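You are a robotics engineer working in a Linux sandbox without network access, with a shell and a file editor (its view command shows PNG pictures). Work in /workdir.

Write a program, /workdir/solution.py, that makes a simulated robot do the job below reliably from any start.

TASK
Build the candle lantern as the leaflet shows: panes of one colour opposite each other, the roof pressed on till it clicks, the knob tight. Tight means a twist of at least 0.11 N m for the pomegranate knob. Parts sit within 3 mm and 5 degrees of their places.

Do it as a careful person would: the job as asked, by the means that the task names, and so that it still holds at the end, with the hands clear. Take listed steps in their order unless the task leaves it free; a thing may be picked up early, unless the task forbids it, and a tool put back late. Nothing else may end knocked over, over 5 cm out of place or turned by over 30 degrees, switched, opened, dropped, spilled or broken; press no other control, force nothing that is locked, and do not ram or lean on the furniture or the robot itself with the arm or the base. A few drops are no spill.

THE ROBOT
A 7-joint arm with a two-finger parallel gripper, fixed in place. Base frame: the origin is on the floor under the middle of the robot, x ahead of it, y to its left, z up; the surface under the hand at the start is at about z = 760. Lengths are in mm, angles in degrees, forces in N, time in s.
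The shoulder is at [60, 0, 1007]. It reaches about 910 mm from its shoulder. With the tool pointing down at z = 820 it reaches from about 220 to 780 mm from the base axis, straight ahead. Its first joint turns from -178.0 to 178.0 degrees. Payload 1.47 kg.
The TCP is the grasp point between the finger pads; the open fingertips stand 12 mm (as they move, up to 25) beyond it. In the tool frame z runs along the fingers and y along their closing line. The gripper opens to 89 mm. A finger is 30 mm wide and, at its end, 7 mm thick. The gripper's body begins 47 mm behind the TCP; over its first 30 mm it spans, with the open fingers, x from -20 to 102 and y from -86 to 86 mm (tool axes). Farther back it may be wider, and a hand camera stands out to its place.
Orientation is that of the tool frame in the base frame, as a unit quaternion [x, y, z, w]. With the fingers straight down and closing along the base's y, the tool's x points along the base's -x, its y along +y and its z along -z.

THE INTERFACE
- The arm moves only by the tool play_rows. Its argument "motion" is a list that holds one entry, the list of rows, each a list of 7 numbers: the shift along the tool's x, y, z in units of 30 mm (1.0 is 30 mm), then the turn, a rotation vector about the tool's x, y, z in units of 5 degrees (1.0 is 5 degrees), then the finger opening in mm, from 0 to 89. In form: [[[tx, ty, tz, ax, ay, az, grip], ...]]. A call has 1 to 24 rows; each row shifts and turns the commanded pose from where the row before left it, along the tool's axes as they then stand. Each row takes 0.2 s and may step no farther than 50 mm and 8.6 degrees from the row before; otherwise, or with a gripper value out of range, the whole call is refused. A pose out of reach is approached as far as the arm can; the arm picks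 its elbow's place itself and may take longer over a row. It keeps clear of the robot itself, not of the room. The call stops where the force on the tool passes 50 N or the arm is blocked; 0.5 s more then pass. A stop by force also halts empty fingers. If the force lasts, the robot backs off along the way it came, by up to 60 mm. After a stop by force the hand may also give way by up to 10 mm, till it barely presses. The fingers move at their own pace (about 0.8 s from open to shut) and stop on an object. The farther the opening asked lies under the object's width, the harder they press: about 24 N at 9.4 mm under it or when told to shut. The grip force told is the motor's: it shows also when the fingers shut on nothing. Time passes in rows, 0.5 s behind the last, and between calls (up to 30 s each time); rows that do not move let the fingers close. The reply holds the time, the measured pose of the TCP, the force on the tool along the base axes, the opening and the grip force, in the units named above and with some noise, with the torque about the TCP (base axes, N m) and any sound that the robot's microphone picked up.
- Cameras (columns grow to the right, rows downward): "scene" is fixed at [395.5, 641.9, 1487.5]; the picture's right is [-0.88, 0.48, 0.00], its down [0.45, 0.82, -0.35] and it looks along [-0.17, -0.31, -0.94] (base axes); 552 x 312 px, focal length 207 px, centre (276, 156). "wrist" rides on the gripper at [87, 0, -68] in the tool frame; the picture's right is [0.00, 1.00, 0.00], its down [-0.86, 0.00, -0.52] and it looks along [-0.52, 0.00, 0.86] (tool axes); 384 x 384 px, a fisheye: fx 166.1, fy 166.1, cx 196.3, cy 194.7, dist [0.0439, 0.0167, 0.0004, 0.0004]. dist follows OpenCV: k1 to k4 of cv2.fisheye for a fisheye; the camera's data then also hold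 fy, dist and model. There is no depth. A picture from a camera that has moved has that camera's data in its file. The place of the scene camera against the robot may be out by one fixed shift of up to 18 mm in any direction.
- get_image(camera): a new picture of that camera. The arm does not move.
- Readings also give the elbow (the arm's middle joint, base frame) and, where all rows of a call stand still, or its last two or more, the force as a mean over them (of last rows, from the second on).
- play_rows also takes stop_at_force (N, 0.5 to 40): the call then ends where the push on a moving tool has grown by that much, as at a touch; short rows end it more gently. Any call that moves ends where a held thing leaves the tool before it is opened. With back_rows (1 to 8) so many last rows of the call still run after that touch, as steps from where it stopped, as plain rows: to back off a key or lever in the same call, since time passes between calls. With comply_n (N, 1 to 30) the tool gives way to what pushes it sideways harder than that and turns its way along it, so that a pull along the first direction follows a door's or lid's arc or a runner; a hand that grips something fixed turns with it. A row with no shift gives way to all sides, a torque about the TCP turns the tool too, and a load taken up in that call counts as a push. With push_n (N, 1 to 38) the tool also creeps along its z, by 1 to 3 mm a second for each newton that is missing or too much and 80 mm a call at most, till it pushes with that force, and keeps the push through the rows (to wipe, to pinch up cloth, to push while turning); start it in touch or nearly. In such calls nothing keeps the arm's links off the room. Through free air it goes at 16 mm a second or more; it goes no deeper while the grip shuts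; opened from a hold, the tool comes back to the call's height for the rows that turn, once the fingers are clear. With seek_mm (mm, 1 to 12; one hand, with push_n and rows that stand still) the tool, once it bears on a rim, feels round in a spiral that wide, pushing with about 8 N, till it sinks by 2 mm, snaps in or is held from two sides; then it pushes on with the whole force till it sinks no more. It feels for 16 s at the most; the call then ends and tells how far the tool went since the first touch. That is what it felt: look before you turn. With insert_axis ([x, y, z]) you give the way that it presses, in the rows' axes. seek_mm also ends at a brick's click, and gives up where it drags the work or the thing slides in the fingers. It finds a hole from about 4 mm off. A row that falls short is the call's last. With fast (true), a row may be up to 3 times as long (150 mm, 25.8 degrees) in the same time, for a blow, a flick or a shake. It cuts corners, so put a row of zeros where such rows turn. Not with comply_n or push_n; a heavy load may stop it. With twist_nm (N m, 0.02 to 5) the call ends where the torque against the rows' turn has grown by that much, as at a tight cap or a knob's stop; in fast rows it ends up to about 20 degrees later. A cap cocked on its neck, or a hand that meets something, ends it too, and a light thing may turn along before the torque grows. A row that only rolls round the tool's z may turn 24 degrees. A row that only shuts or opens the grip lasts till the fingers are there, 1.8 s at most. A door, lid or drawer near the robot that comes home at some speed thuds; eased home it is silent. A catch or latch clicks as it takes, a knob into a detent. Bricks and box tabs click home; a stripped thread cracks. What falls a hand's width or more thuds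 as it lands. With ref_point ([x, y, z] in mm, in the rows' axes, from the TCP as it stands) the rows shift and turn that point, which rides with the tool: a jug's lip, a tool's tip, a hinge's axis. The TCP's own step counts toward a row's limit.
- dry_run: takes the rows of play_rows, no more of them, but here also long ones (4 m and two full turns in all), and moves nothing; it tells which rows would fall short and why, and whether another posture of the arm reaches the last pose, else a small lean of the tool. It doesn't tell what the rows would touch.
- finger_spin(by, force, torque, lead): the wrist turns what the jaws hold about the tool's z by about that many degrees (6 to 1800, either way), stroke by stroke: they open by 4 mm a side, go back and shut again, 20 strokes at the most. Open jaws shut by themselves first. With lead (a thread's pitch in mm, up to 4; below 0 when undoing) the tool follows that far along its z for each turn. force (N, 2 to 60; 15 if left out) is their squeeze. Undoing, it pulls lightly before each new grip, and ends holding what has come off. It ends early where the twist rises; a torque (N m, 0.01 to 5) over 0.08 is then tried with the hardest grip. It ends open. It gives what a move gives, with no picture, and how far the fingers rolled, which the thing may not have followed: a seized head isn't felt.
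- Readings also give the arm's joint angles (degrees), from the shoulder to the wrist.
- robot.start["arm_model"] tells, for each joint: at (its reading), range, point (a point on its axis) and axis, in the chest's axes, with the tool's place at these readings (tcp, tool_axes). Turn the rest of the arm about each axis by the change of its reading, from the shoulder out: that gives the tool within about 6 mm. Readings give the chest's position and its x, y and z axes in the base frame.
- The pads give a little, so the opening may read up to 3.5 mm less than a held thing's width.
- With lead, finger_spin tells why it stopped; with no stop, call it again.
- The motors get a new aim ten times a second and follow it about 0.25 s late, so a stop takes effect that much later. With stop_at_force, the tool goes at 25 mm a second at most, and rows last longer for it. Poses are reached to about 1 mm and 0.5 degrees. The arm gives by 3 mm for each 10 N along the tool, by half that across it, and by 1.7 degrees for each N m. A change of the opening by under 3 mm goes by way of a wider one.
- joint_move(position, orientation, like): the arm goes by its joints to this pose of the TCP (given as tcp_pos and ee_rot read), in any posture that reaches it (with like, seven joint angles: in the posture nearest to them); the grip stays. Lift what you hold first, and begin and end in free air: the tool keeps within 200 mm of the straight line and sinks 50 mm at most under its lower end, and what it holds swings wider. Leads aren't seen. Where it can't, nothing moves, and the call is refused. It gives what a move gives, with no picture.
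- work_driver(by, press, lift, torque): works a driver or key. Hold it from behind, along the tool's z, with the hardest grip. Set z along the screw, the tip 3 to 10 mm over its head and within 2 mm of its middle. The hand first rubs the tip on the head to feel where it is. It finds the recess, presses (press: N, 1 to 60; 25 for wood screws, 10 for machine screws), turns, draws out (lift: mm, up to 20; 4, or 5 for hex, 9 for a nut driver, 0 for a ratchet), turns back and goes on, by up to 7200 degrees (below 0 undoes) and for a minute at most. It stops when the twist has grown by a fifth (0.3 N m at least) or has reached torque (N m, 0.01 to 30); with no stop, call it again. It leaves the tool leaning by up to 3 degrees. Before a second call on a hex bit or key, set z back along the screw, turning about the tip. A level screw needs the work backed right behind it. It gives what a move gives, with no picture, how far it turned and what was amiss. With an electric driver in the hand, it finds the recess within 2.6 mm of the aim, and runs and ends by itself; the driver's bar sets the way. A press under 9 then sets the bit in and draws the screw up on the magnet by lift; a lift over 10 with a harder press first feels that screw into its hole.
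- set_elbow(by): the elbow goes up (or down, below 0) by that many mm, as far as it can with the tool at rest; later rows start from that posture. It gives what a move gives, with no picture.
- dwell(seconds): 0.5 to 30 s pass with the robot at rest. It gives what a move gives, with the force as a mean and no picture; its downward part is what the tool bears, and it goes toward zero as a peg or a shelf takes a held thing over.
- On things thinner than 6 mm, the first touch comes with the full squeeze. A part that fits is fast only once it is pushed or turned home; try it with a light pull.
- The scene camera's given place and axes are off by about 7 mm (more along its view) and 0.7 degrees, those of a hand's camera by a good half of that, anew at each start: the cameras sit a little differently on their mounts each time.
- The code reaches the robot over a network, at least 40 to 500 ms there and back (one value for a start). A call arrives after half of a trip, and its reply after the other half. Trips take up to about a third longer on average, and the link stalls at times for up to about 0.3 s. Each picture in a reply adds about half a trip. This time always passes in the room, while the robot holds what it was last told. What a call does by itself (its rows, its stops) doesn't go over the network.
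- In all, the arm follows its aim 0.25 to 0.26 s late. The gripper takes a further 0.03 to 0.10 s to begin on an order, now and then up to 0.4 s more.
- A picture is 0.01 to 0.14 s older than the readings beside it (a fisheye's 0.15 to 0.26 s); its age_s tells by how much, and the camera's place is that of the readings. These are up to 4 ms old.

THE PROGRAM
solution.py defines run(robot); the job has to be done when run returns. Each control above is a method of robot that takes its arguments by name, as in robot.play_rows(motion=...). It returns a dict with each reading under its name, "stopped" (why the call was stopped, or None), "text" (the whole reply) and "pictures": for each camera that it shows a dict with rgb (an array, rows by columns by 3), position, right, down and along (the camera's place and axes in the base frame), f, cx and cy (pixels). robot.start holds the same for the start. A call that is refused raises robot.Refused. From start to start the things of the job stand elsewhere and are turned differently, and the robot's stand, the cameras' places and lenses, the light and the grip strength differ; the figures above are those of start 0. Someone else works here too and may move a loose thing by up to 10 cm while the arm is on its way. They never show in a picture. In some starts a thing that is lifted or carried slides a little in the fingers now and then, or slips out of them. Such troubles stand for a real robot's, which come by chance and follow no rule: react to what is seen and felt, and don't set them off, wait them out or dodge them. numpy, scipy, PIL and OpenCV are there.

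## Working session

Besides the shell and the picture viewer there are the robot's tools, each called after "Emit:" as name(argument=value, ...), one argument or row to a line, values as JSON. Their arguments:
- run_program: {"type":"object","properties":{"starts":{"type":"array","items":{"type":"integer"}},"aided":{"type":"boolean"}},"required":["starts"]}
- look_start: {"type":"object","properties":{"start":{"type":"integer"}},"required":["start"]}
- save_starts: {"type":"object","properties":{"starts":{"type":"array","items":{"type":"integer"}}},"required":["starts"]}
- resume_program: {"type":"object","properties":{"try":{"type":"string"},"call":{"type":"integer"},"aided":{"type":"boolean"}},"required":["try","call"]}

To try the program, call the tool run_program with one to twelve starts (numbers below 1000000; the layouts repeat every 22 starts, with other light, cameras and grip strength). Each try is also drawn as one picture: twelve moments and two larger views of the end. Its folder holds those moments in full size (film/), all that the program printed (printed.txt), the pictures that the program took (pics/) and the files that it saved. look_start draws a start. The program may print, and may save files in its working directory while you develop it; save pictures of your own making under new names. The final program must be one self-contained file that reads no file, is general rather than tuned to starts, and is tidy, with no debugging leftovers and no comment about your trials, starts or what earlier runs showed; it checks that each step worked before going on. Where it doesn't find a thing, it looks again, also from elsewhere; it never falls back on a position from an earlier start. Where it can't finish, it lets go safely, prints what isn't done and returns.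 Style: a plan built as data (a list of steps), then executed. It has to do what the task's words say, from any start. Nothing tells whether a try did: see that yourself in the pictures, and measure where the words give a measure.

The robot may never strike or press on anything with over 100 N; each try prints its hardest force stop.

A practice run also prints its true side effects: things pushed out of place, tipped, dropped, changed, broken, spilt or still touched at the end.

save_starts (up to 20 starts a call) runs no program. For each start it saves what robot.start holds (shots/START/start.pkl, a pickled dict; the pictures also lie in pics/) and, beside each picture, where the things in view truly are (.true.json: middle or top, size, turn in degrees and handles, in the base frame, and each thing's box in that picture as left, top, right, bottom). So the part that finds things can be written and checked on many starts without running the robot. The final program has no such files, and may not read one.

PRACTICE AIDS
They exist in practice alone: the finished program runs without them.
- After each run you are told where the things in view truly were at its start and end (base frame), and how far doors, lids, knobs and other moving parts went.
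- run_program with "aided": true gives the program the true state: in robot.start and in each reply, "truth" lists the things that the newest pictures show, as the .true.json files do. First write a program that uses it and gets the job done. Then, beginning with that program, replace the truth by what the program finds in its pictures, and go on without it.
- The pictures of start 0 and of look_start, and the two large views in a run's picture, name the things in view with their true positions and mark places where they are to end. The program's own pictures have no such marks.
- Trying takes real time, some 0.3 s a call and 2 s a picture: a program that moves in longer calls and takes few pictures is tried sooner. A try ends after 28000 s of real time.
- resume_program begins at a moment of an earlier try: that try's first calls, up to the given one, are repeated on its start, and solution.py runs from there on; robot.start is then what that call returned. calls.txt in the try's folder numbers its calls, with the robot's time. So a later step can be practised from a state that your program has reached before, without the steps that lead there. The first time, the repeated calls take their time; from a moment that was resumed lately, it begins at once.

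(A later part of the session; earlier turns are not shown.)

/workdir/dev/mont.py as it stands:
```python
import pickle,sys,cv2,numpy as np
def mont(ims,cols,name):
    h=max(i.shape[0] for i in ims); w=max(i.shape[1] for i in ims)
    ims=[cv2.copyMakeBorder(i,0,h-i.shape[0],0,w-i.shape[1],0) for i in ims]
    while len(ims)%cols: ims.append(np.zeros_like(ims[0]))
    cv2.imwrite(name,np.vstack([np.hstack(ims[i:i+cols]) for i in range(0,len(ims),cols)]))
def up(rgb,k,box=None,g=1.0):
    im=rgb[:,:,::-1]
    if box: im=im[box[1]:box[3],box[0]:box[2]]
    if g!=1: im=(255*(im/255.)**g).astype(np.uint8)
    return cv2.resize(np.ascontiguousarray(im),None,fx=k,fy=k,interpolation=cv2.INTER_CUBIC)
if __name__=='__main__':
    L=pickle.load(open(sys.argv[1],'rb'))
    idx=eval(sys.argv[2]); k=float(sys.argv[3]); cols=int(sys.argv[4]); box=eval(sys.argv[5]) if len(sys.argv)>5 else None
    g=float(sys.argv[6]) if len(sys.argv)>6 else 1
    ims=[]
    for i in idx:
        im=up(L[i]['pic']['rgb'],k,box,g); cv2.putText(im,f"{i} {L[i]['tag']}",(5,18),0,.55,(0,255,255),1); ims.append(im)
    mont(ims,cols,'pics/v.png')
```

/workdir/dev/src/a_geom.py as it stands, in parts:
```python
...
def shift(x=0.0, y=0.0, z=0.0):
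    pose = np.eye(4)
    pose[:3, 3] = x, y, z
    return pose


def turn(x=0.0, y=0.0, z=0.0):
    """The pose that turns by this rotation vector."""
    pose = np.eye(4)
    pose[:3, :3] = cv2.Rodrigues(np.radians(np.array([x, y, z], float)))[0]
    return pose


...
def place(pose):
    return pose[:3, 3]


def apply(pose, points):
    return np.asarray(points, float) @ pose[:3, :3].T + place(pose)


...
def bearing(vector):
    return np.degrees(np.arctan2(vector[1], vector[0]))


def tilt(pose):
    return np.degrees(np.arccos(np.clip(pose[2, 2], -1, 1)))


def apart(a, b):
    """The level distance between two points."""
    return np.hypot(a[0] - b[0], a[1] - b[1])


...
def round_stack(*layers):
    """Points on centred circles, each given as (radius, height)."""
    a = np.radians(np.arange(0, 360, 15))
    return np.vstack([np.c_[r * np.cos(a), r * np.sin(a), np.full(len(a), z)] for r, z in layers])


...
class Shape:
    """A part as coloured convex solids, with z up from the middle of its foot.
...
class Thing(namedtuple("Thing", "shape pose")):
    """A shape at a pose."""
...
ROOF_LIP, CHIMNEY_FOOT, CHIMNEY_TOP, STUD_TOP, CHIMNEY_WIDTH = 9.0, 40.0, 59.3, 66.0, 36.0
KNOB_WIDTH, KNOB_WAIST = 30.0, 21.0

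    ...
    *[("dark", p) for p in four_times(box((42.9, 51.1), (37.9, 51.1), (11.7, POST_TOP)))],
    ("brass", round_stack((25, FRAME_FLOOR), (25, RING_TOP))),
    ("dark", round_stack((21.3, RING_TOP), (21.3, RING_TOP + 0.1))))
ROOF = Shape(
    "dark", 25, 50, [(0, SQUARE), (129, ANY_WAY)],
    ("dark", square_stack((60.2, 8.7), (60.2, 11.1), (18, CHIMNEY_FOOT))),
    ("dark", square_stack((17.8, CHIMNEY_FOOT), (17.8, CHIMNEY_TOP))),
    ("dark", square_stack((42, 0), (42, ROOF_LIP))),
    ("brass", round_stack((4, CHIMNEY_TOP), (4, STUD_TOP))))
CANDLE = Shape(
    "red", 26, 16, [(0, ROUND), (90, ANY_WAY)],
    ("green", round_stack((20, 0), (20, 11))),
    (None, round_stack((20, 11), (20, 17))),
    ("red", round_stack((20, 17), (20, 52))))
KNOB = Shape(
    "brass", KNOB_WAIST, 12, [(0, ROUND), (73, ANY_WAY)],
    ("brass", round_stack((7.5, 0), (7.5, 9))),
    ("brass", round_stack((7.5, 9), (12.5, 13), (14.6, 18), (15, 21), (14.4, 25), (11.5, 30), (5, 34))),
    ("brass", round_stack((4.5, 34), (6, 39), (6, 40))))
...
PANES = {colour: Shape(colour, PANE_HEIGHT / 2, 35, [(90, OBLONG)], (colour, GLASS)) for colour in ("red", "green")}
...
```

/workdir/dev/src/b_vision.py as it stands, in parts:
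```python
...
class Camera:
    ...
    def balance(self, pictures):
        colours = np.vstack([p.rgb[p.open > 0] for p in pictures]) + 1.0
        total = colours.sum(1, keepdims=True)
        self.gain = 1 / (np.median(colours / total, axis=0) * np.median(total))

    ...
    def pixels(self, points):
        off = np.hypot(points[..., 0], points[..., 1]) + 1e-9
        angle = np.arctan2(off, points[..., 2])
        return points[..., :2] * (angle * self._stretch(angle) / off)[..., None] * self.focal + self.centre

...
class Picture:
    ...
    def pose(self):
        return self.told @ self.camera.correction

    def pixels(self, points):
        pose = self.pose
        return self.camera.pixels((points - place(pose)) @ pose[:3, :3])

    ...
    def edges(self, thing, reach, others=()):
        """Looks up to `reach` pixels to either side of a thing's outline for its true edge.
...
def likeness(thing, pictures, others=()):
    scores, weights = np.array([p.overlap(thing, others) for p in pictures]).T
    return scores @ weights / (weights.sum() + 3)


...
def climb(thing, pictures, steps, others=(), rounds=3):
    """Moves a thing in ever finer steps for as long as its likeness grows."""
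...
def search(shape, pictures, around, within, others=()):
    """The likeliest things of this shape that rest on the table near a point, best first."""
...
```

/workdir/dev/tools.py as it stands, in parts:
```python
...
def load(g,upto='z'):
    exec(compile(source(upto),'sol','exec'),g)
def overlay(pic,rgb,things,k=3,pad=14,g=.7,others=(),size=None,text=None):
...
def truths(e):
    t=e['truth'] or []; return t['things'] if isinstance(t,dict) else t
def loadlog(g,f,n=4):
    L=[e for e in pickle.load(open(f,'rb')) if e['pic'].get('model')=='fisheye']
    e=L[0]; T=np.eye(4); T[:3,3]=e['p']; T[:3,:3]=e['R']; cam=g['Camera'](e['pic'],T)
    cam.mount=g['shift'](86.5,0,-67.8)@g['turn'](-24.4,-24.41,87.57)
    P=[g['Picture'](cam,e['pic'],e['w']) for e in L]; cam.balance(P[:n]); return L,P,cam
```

View /workdir/pics/v.png

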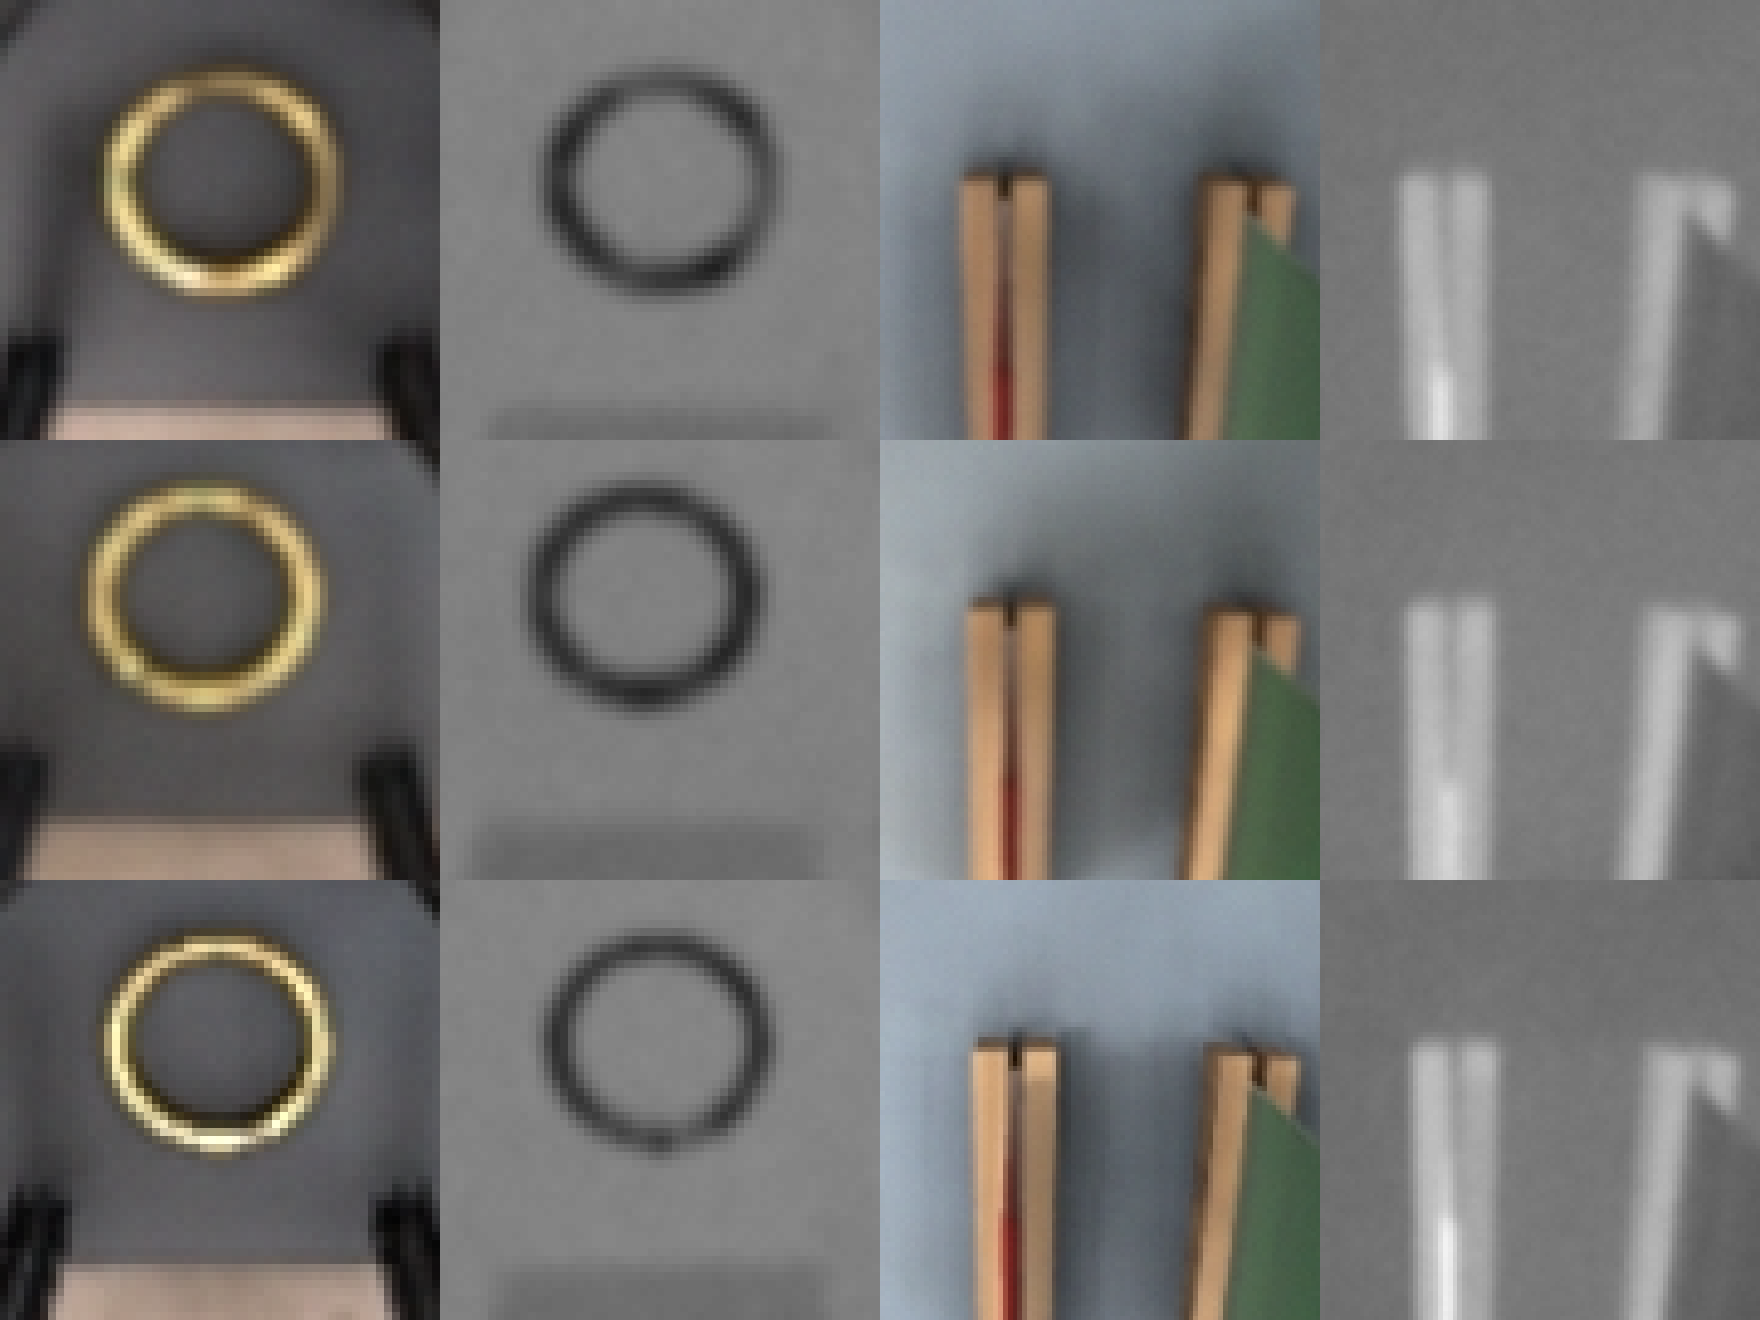

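```bash
cd /workdir; sed -i 's/("brass", round_stack((25, FRAME_FLOOR), (25, RING_TOP))),/("brass", round_stack((25, RING_TOP - 1), (25, RING_TOP))),/' dev/src/a_geom.py
cat >> dev/tools.py <<'E'
def calibrated(g,f):
    L,P,cam=loadlog(g,f)
    tr=[t for e in L[:8] for t in truths(e) if t['name']=='lantern frame'][0]
    th=g['Thing'](g['FRAME'],g['shift'](tr['centre'][0],tr['centre'][1],760)@g['turn'](z=tr['yaw']))
    F=[p for p,e in zip(P,L) if e['tag']=='f']
    if 'e3' in f: cam.balance([p for p,e in zip(P,L) if e['tag']=='all'] or P)
    s,th=g['climb'](th,F,(6,6,0,0,0,4))
    th,sh=g['fit'](th,F[1:],(10,10,3,.05,.05,5),mount_spread=(4,4,4,.5,.5,.5),reaches=(8,5,3,2,1.5))
    return L,P,cam,th,g['place'](th.pose)-[tr['centre'][0],tr['centre'][1],760]
E
cat > dev/t6.py <<'E'
from tools import *; load(globals(),'b')
ims=[]; name=sys.argv[1]; sh={'lantern roof':ROOF,'lantern candle':CANDLE,'pomegranate knob':KNOB,'red glass pane':PANES['red']}[name]
for f in sorted(glob.glob('runs/013*/d.pkl')):
    L,P,cam,fr,bias=calibrated(globals(),f)
    idx=[i for i,e in enumerate(L) if e['tag'] in('hover '+name,'high '+name)]; V=[P[i] for i in idx]
    tr=min([t for t in truths(L[idx[-1]]) if t['name']==name],key=lambda t:apart(t['centre'],L[idx[-1]]['p']))
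    t0=time.time()
    if 'pane' in name:
        th=Thing(sh,shift(*np.array(tr['centre'])+[3,-2,-52])@turn(z=tr['yaw']+2)); s,th=climb(th,V,(4,4,0,0,0,3)); r=[(s,th)]
        th,share=fit(th,V,(4,4,2,1.5,.3,3),axes=th.pose[:3,:3])
    else:
        r=search(sh,V,np.array(tr['centre'])+[8,5,0],40); s,th=r[0]
        s,th=climb(th,V,(2,2,3,6,6,6))
        th,share=fit(th,V,(4,4,4,8,8,8))
    h={'lantern roof':33,'lantern candle':26,'pomegranate knob':20,'red glass pane':52}[name]
    print(f[9:17],tr['centre'],tr['yaw'],tr['tilt'],'| err',apply(th.pose,(0,0,h))-bias-tr['centre'],f'yaw {bearing(th.pose[:3,0]):.1f} tilt {tilt(th.pose):.1f}',share,f'{likeness(th,V):.2f} {time.time()-t0:.1f}s',[f'{s:.2f}/{tilt(t.pose):.0f}' for s,t in r[:3]])
    ims+=[overlay(p,p.rgb,[th],size=300,pad=8) for p in V]
mont(ims,6,'pics/v.png')
E
python3 dev/t6.py 'pomegranate knob'
```

```text
start101 [444.0, 274.0, 775.0] 18.0 73 | err [0.63 1.26 4.31] yaw -26.9 tilt 65.2 [0.53 0.57 0.59] 0.74 0.4s ['0.74/73', '0.73/0']
start102 [479.0, 146.0, 780.0] -51.0 0 | err [ 0.01 -0.5  -0.1 ] yaw 4.9 tilt 7.6 [0.84 0.7  0.93] 0.78 0.3s ['0.78/0', '0.67/73']
start103 [401.0, 389.0, 780.0] 95.0 0 | err [1.03 0.07 5.31] yaw 6.9 tilt 3.8 [0.77 0.86 0.93] 0.70 0.3s ['0.70/0', '0.60/73']
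start104 [346.0, -144.0, 775.0] 49.0 74 | err [-1.44 -1.11 -2.6 ] yaw 99.2 tilt 63.9 [0.47 0.6  0.59] 0.74 0.3s ['0.75/73', '0.70/0']
start105 [372.0, 83.0, 780.0] 114.0 0 | err [ 0.19 -0.12  0.81] yaw -1.6 tilt 4.3 [0.9  0.82 0.88] 0.82 0.3s ['0.82/0', '0.69/73']
start106 [322.0, 345.0, 780.0] 7.0 0 | err [1.5  0.3  1.57] yaw 7.2 tilt 4.7 [0.74 0.82 0.91] 0.78 0.3s ['0.77/0', '0.66/73']
```

View /workdir/pics/v.png

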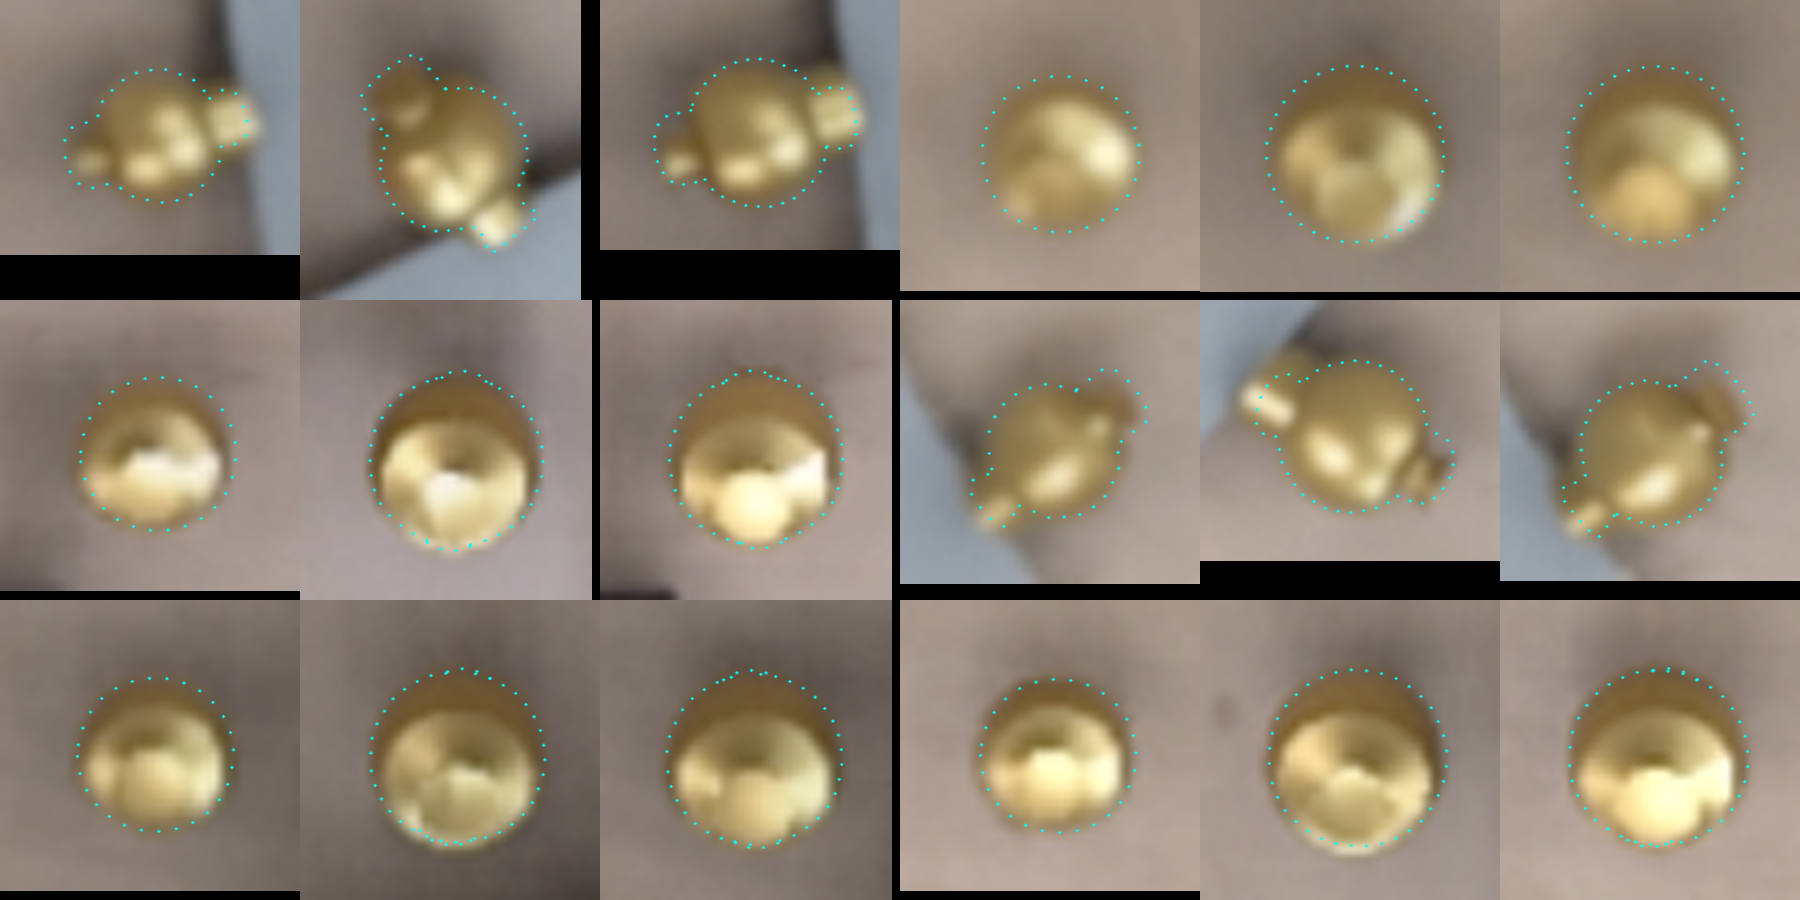

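```bash
cd /workdir; python3 - <<'E'
import sys; sys.path.insert(0,'dev')
from tools import *; load(globals(),'b')
ims=[]
for f in ('runs/007_start8/e3.pkl','runs/007_start15/e3.pkl'):
    L,P,cam,fr,bias=calibrated(globals(),f); print([e['tag'] for e in L],bias,place(cam.correction))
    for p,e in zip(P,L):
        if 'knob' in e['tag']:
            tr=[t for t in truths(e) if 'knob' in t['name']][0]; print(e['p'],tr)
            u=p.pixels(np.array(tr['centre'])+bias); d=np.linalg.norm(place(p.pose)-tr['centre']); h=int(30*166/d); x,y=u.astype(int)
            ims.append(cv2.resize(p.rgb[y-h:y+h,x-h:x+h,::-1],(360,360),interpolation=cv2.INTER_CUBIC))
L=pickle.load(open('runs/010_start0/e5.pkl','rb')); print([(e['tag'],e['pic']['rgb'].shape) for e in L])
ims+=[up(e['pic']['rgb'],3,(136,170,256,290)) for e in L[:5]]
mont(ims,5,'pics/v.png')
E
```

```text
['all', 'f', 'f', 'f', 'f', 'f', 'f', 'post', 'post', 'post', 'lantern candle', 'lantern candle', 'lantern candle', 'lantern candle', 'lantern candle', 'pomegranate knob', 'pomegranate knob', 'pomegranate knob', 'pomegranate knob', 'pomegranate knob', 'lantern roof', 'lantern roof', 'lantern roof', 'lantern roof', 'lantern roof', 'pane', 'pane', 'pane', 'pane', 'pane', 'pane'] [ 0.16 -0.27  0.07] [-0.44 -2.01 -2.04]
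[ 452.1   40.1 1000.5] {'name': 'pomegranate knob', 'centre': [453.0, 39.0, 775.0], 'size': [30.0, 30.0, 40.0], 'yaw': 159.0, 'tilt': 73, 'foot_top_z': [752.0, 798.0]}
[452.   39.4 906.2] {'name': 'pomegranate knob', 'centre': [453.0, 39.0, 775.0], 'size': [30.0, 30.0, 40.0], 'yaw': 159.0, 'tilt': 73, 'foot_top_z': [752.0, 798.0]}
[453.2  39.7 904.8] {'name': 'pomegranate knob', 'centre': [453.0, 39.0, 775.0], 'size': [30.0, 30.0, 40.0], 'yaw': 159.0, 'tilt': 73, 'foot_top_z': [752.0, 798.0]}
[458.2 -10.6 904.8] {'name': 'pomegranate knob', 'centre': [453.0, 39.0, 775.0], 'size': [30.0, 30.0, 40.0], 'yaw': 159.0, 'tilt': 73, 'foot_top_z': [752.0, 798.0]}
[452.  39. 905.] {'name': 'pomegranate knob', 'centre': [453.0, 39.0, 775.0], 'size': [30.0, 30.0, 40.0], 'yaw': 159.0, 'tilt': 73, 'foot_top_z': [752.0, 798.0]}
['all', 'f', 'f', 'f', 'f', 'f', 'f', 'post', 'post', 'post', 'lantern candle', 'lantern candle', 'lantern candle', 'lantern candle', 'lantern candle', 'pomegranate knob', 'pomegranate knob', 'pomegranate knob', 'pomegranate knob', 'pomegranate knob', 'lantern roof', 'lantern roof', 'lantern roof', 'lantern roof', 'lantern roof', 'pane', 'pane', 'pane', 'pane', 'pane', 'pane'] [-1.17  0.01 -0.15] [-0.4   0.9  -4.78]
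[ 403.3  388.7 1001.7] {'name': 'pomegranate knob', 'centre': [401.0, 389.0, 780.0], 'size': [30.0, 30.0, 40.0], 'yaw': 95.0, 'tilt': 0, 'foot_top_z': [760.0, 800.0]}
[403.8 390.8 906.2] {'name': 'pomegranate knob', 'centre': [401.0, 389.0, 780.0], 'size': [30.0, 30.0, 40.0], 'yaw': 95.0, 'tilt': 0, 'foot_top_z': [760.0, 800.0]}
[401.1 388.8 904. ] {'name': 'pomegranate knob', 'centre': [401.0, 389.0, 780.0], 'size': [30.0, 30.0, 40.0], 'yaw': 95.0, 'tilt': 0, 'foot_top_z': [760.0, 800.0]}
[436.7 356.3 907.2] {'name': 'pomegranate knob', 'centre': [401.0, 389.0, 780.0], 'size': [30.0, 30.0, 40.0], 'yaw': 95.0, 'tilt': 0, 'foot_top_z': [760.0, 800.0]}
[400.6 389.1 905.9] {'name': 'pomegranate knob', 'centre': [401.0, 389.0, 780.0], 'size': [30.0, 30.0, 40.0], 'yaw': 95.0, 'tilt': 0, 'foot_top_z': [760.0, 800.0]}
[('r in', (384, 384, 3)), ('r done', (384, 384, 3)), ('k', (384, 384, 3)), ('k held', (384, 384, 3)), ('k held', (384, 384, 3)), ('k over', (384, 384, 3)), ('k on', (384, 384, 3))]
```

View /workdir/pics/v.png

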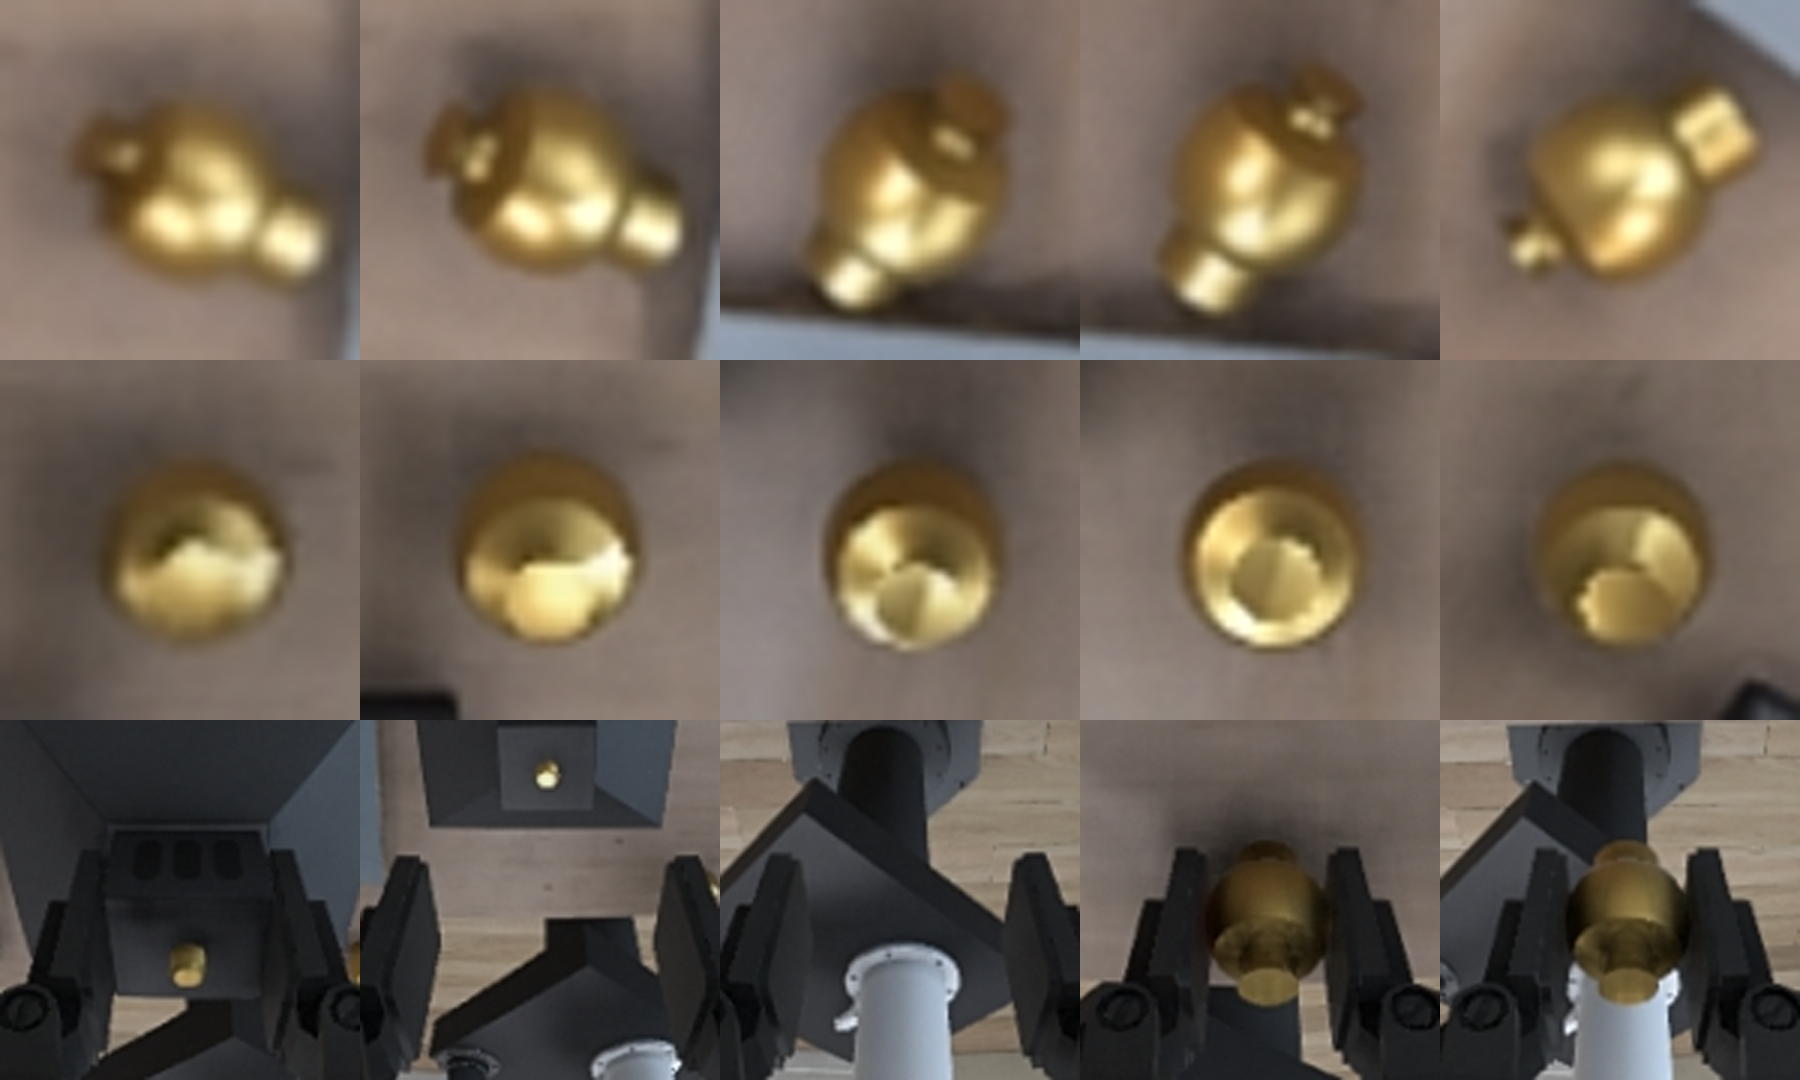

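```bash
cd /workdir; cat > dev/t7.py <<'E'
from tools import *; load(globals(),'b')
from scipy.optimize import least_squares
def knob(q):
    fr,fh,r0,r1,r2,r3,h3,nr,nh,cr=q
    return Shape("brass",20,12,[(0,ROUND),(73,ANY_WAY)],("brass",round_stack((fr,0),(fr,fh))),
      ("brass",round_stack((fr,fh),(r0,fh+3),(r1,15),(15,19.5),(r2,24),(r3,h3),(nr,nh))),("brass",round_stack((nr,nh),(cr,40))))
q=np.array([7.5,8,11.5,14,14.5,12,30,4.5,34,7.])
sets=[]
for f in ['runs/007_start8/e3.pkl','runs/007_start15/e3.pkl']+sorted(glob.glob('runs/013*/d.pkl')):
    L,P,cam,fr,bias=calibrated(globals(),f)
    idx=[i for i,e in enumerate(L) if e['tag'] in('hover pomegranate knob','pomegranate knob') and e['p'][2]<950]; V=[P[i] for i in idx]
    tr=[t for t in truths(L[idx[-1]]) if 'knob' in t['name']][0]; c=np.array(tr['centre'])+bias
    G=[Thing(knob(q),shift(*c)@turn(z=y)@turn(y=tr['tilt'])@shift(z=-20)) for y in range(0,360,6)]
    th=max(G,key=lambda g:likeness(g,V)); sets.append([th,V,tr,bias])
for it in range(6):
    for S in sets:
        S[0],sh=fit(Thing(knob(q),S[0].pose),S[1],(1,1,.2,.01,.01,4 if S[2]['tilt'] else .01),reaches=(2,1.5))
        if it==5: print(S[2]['centre'],S[2]['yaw'],S[2]['tilt'],apply(S[0].pose,(0,0,20))-S[3]-S[2]['centre'],bearing(S[0].pose[:3,2]),sh,likeness(S[0],S[1]))
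    E=[(S[0].pose,p,p.edges(S[0],2)) for S in sets for p in S[1]]
    def res(x):
        k=knob(x); out=[]
        for pose,p,(pts,n,px,ok) in E:
            U=p.pixels(apply(pose,k.points)); H=[cv2.convexHull(U[a:b].astype(np.float32)*100) for a,b in zip(k.starts,k.starts[1:])]
            out+=[max(cv2.pointPolygonTest(h,(float(u[0]*100),float(u[1]*100)),True) for h in H)/100 for u in px[ok]]
        return np.r_[out,(x-q)*.3]
    r=least_squares(res,q,loss='soft_l1',f_scale=.4,diff_step=1e-2); q=r.x; print(q,np.median(abs(r.fun)))
ims=[overlay(p,p.rgb,[S[0]],size=300,pad=6) for S in sets[:3] for p in S[1]]+[overlay(p,p.rgb,[sets[5][0]],size=300,pad=6) for p in sets[5][1]]
mont(ims,6,'pics/v.png')
E
python3 dev/t7.py
```

```text
[ 8.18  9.74 11.94 12.99 14.34 12.23 29.5   3.76 34.31  5.75] 0.3037070281976807
[ 8.19  9.92 12.03 12.89 14.38 12.19 29.68  3.94 34.32  5.7 ] 0.2694390987164769
[ 8.19  9.94 11.98 12.85 14.38 12.21 29.69  3.94 34.38  5.76] 0.2712625356768525
[ 8.17  9.85 11.97 12.84 14.38 12.19 29.75  3.94 34.41  5.77] 0.27113093165926416
[ 8.18 10.   12.01 12.85 14.37 12.18 29.76  3.98 34.4   5.73] 0.26671049313851614
[453.0, 39.0, 775.0] 159.0 73 [-0.22  0.06 -0.49] 64.4618786995713 [0.9  0.77 0.89 0.9 ] 0.7712571
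[401.0, 389.0, 780.0] 95.0 0 [0.4  0.42 0.48] -9.756912717732579 [0.93 0.77 0.31 0.88] 0.81448
[444.0, 274.0, 775.0] 18.0 73 [-0.13 -0.19  0.22] 136.49305636510965 [0.81 0.83] 0.78158844
[479.0, 146.0, 780.0] -51.0 0 [ 0.19 -0.34 -0.  ] -155.88163467843736 [0.74 0.88] 0.796544
[401.0, 389.0, 780.0] 95.0 0 [-0.35 -1.81  0.15] 32.0006330132913 [0.34 0.93] 0.70160604
[346.0, -144.0, 775.0] 49.0 74 [-1.1   0.52 -0.37] -72.8694840832218 [0.83 0.92] 0.77566355
[372.0, 83.0, 780.0] 114.0 0 [-0.09 -0.3   0.18] -84.37904667597581 [0.84 0.81] 0.81466955
[322.0, 345.0, 780.0] 7.0 0 [ 1.4  -0.28  0.28] -94.00985554635629 [0.84 0.88] 0.7879465
[ 8.19  9.94 12.01 12.84 14.37 12.17 29.78  3.95 34.47  5.78] 0.26281990177172987
```

View /workdir/pics/v.png

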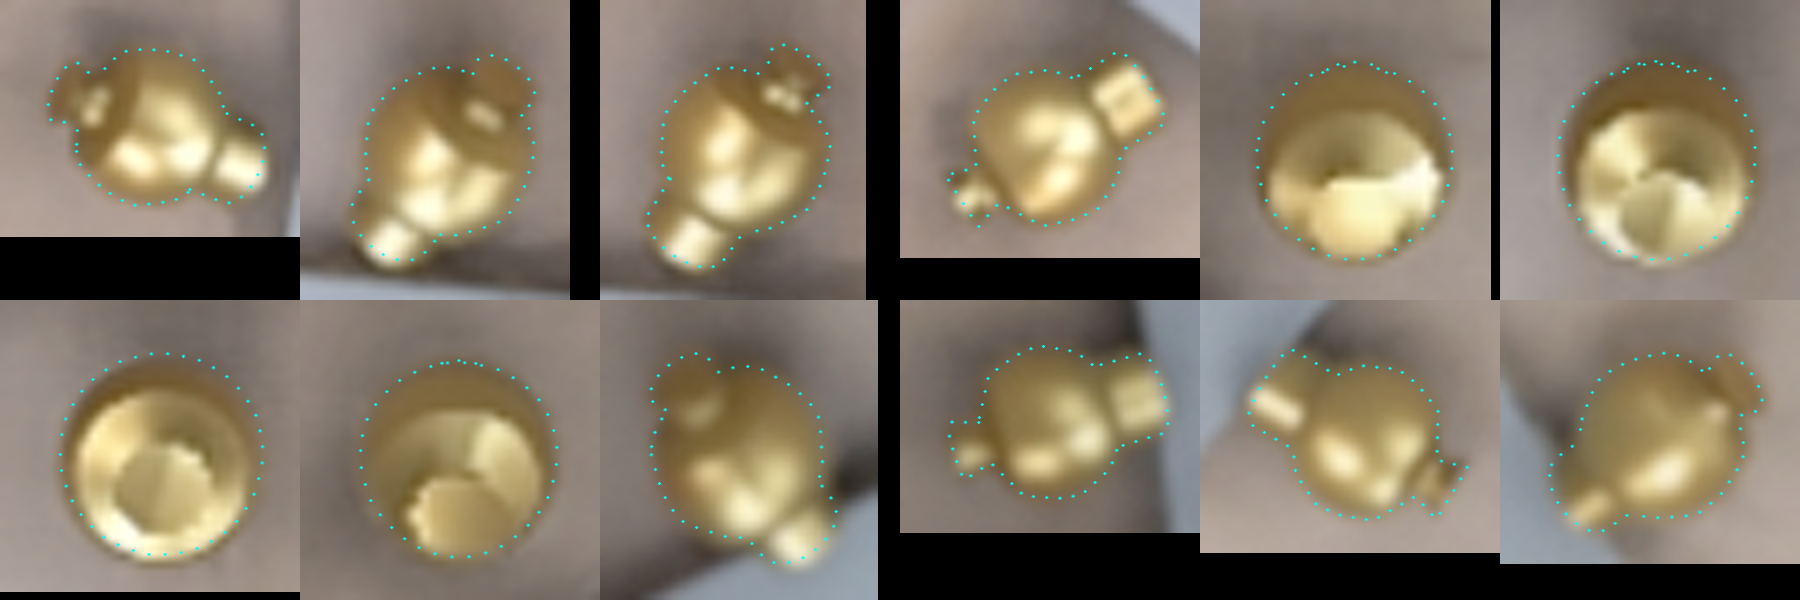

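```bash
cd /workdir; python3 - <<'E'
s=open('dev/src/a_geom.py').read()
a=s.index('    ("brass", round_stack((7.5, 0)'); b=s.index('GLASS =')
s=s[:a]+'''    ("brass", round_stack((8, 0), (8, 10))),
    ("brass", round_stack((8, 9.5), (12, 13), (14, 16.5), (15, 20.5), (14.4, 24.5), (12.2, 30), (4, 34.4))),
    ("brass", round_stack((4, 34.4), (6, 40))))
'''+s[b:]
s=s.replace("KNOB_WIDTH, KNOB_WAIST = 30.0, 21.0","KNOB_WIDTH, KNOB_WAIST = 30.0, 20.5")
open('dev/src/a_geom.py','w').write(s)
E
python3 dev/t6.py 'lantern candle'; cp pics/v.png pics/v1.png; python3 dev/t6.py 'lantern roof';  cp pics/v.png pics/v2.png; python3 dev/t6.py 'red glass pane'
```

```text
start101 [386.0, 230.0, 786.0] 134.0 0 | err [-0.28 -0.13 -0.66] yaw 14.5 tilt 0.8 [0.49 0.71 0.77] 0.72 0.4s ['0.72/0', '0.53/90']
start102 [438.0, 393.0, 795.0] -24.0 0 | err [ 0.49 -1.17 -1.42] yaw -20.5 tilt 0.6 [0.54 0.7  0.69] 0.74 0.3s ['0.70/0', '0.46/90']
start103 [325.0, 282.0, 780.0] -130.0 90 | err [ 1.39 -1.41  2.55] yaw -124.3 tilt 91.0 [0.87 0.92 0.94] 0.89 0.3s ['0.89/90', '0.63/0']
start104 [296.0, 62.0, 795.0] 6.0 0 | err [-0.09 -0.01 -0.55] yaw 2.6 tilt 1.3 [0.18 0.77 0.74] 0.68 0.3s ['0.73/0', '0.44/90']
start105 [293.0, -197.0, 786.0] -125.0 0 | err [ 0.28  0.63 -0.03] yaw 2.7 tilt 1.1 [0.67 0.83 0.82] 0.74 0.4s ['0.76/0', '0.53/90']
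start106 [459.0, 300.0, 790.0] 150.0 17 | err [ 1.57 -0.46  1.27] yaw 15.9 tilt 16.4 [0.75 0.65 0.88] 0.83 0.3s ['0.67/0', '0.54/90']
start101 [585.0, 51.0, 799.0] 128.0 5 | err [-5.96 11.17 -0.32] yaw 38.5 tilt 6.3 [0.41 0.47 0.19] 0.68 0.7s ['0.67/0', '0.66/129']
start102 [216.0, 403.0, 793.0] -45.0 0 | err [0.04 0.33 0.36] yaw 45.3 tilt 0.2 [0.73 0.97 0.83] 0.71 0.5s ['0.56/0', '0.51/129']
start103 [531.0, 263.0, 802.0] 154.0 0 | err [ 0.92 -0.6   3.4 ] yaw 63.2 tilt 0.1 [0.98 0.98 0.97] 0.74 0.5s ['0.76/0', '0.66/129']
start104 [475.0, 16.0, 802.0] 66.0 0 | err [  5.06   7.81 -20.27] yaw 67.4 tilt 131.8 [0.16 0.26 0.28] 0.66 0.5s ['0.65/129', '0.64/0']
start105 [374.0, -22.0, 802.0] 6.0 0 | err [ 0.5   0.7  -0.91] yaw 5.8 tilt 0.5 [0.76 0.78 0.66] 0.72 0.6s ['0.67/0', '0.65/129']
start106 [590.0, 74.0, 800.0] 179.0 5 | err [ 0.96  0.28 -1.19] yaw -1.3 tilt 5.3 [0.49 0.92 0.94] 0.74 0.5s ['0.70/0', '0.54/129']
start101 [97.0, 495.0, 821.0] -63.0 0 | err [-0.13  0.12  0.68] yaw -62.2 tilt 0.2 [0.53 0.64 0.73] 0.57 0.1s ['0.56/0']
start102 [-13.0, 663.0, 821.0] -64.0 0 | err [ 0.93  0.7  -2.5 ] yaw -63.5 tilt 0.5 [0.11 0.68 0.71] 0.61 0.1s ['0.58/0']
start103 [115.0, 592.0, 821.0] -70.0 0 | err [ 0.83 -1.14  6.05] yaw -70.5 tilt 0.4 [0.77 0.66 0.62] 0.58 0.1s ['0.60/0']
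start104 [359.0, 448.0, 821.0] -98.0 0 | err [-0.75  1.92 -3.12] yaw -97.3 tilt 0.1 [0.51 0.67 0.77] 0.61 0.1s ['0.61/0']
start105 [364.0, 399.0, 821.0] -86.0 0 | err [-0.84  0.9   0.37] yaw -86.2 tilt 0.1 [0.62 0.7  0.81] 0.67 0.1s ['0.67/0']
start106 [154.0, 528.0, 821.0] -38.0 0 | err [ 0.56 -0.15  1.23] yaw -37.8 tilt 0.8 [0.64 0.65 0.82] 0.71 0.1s ['0.70/0']
```

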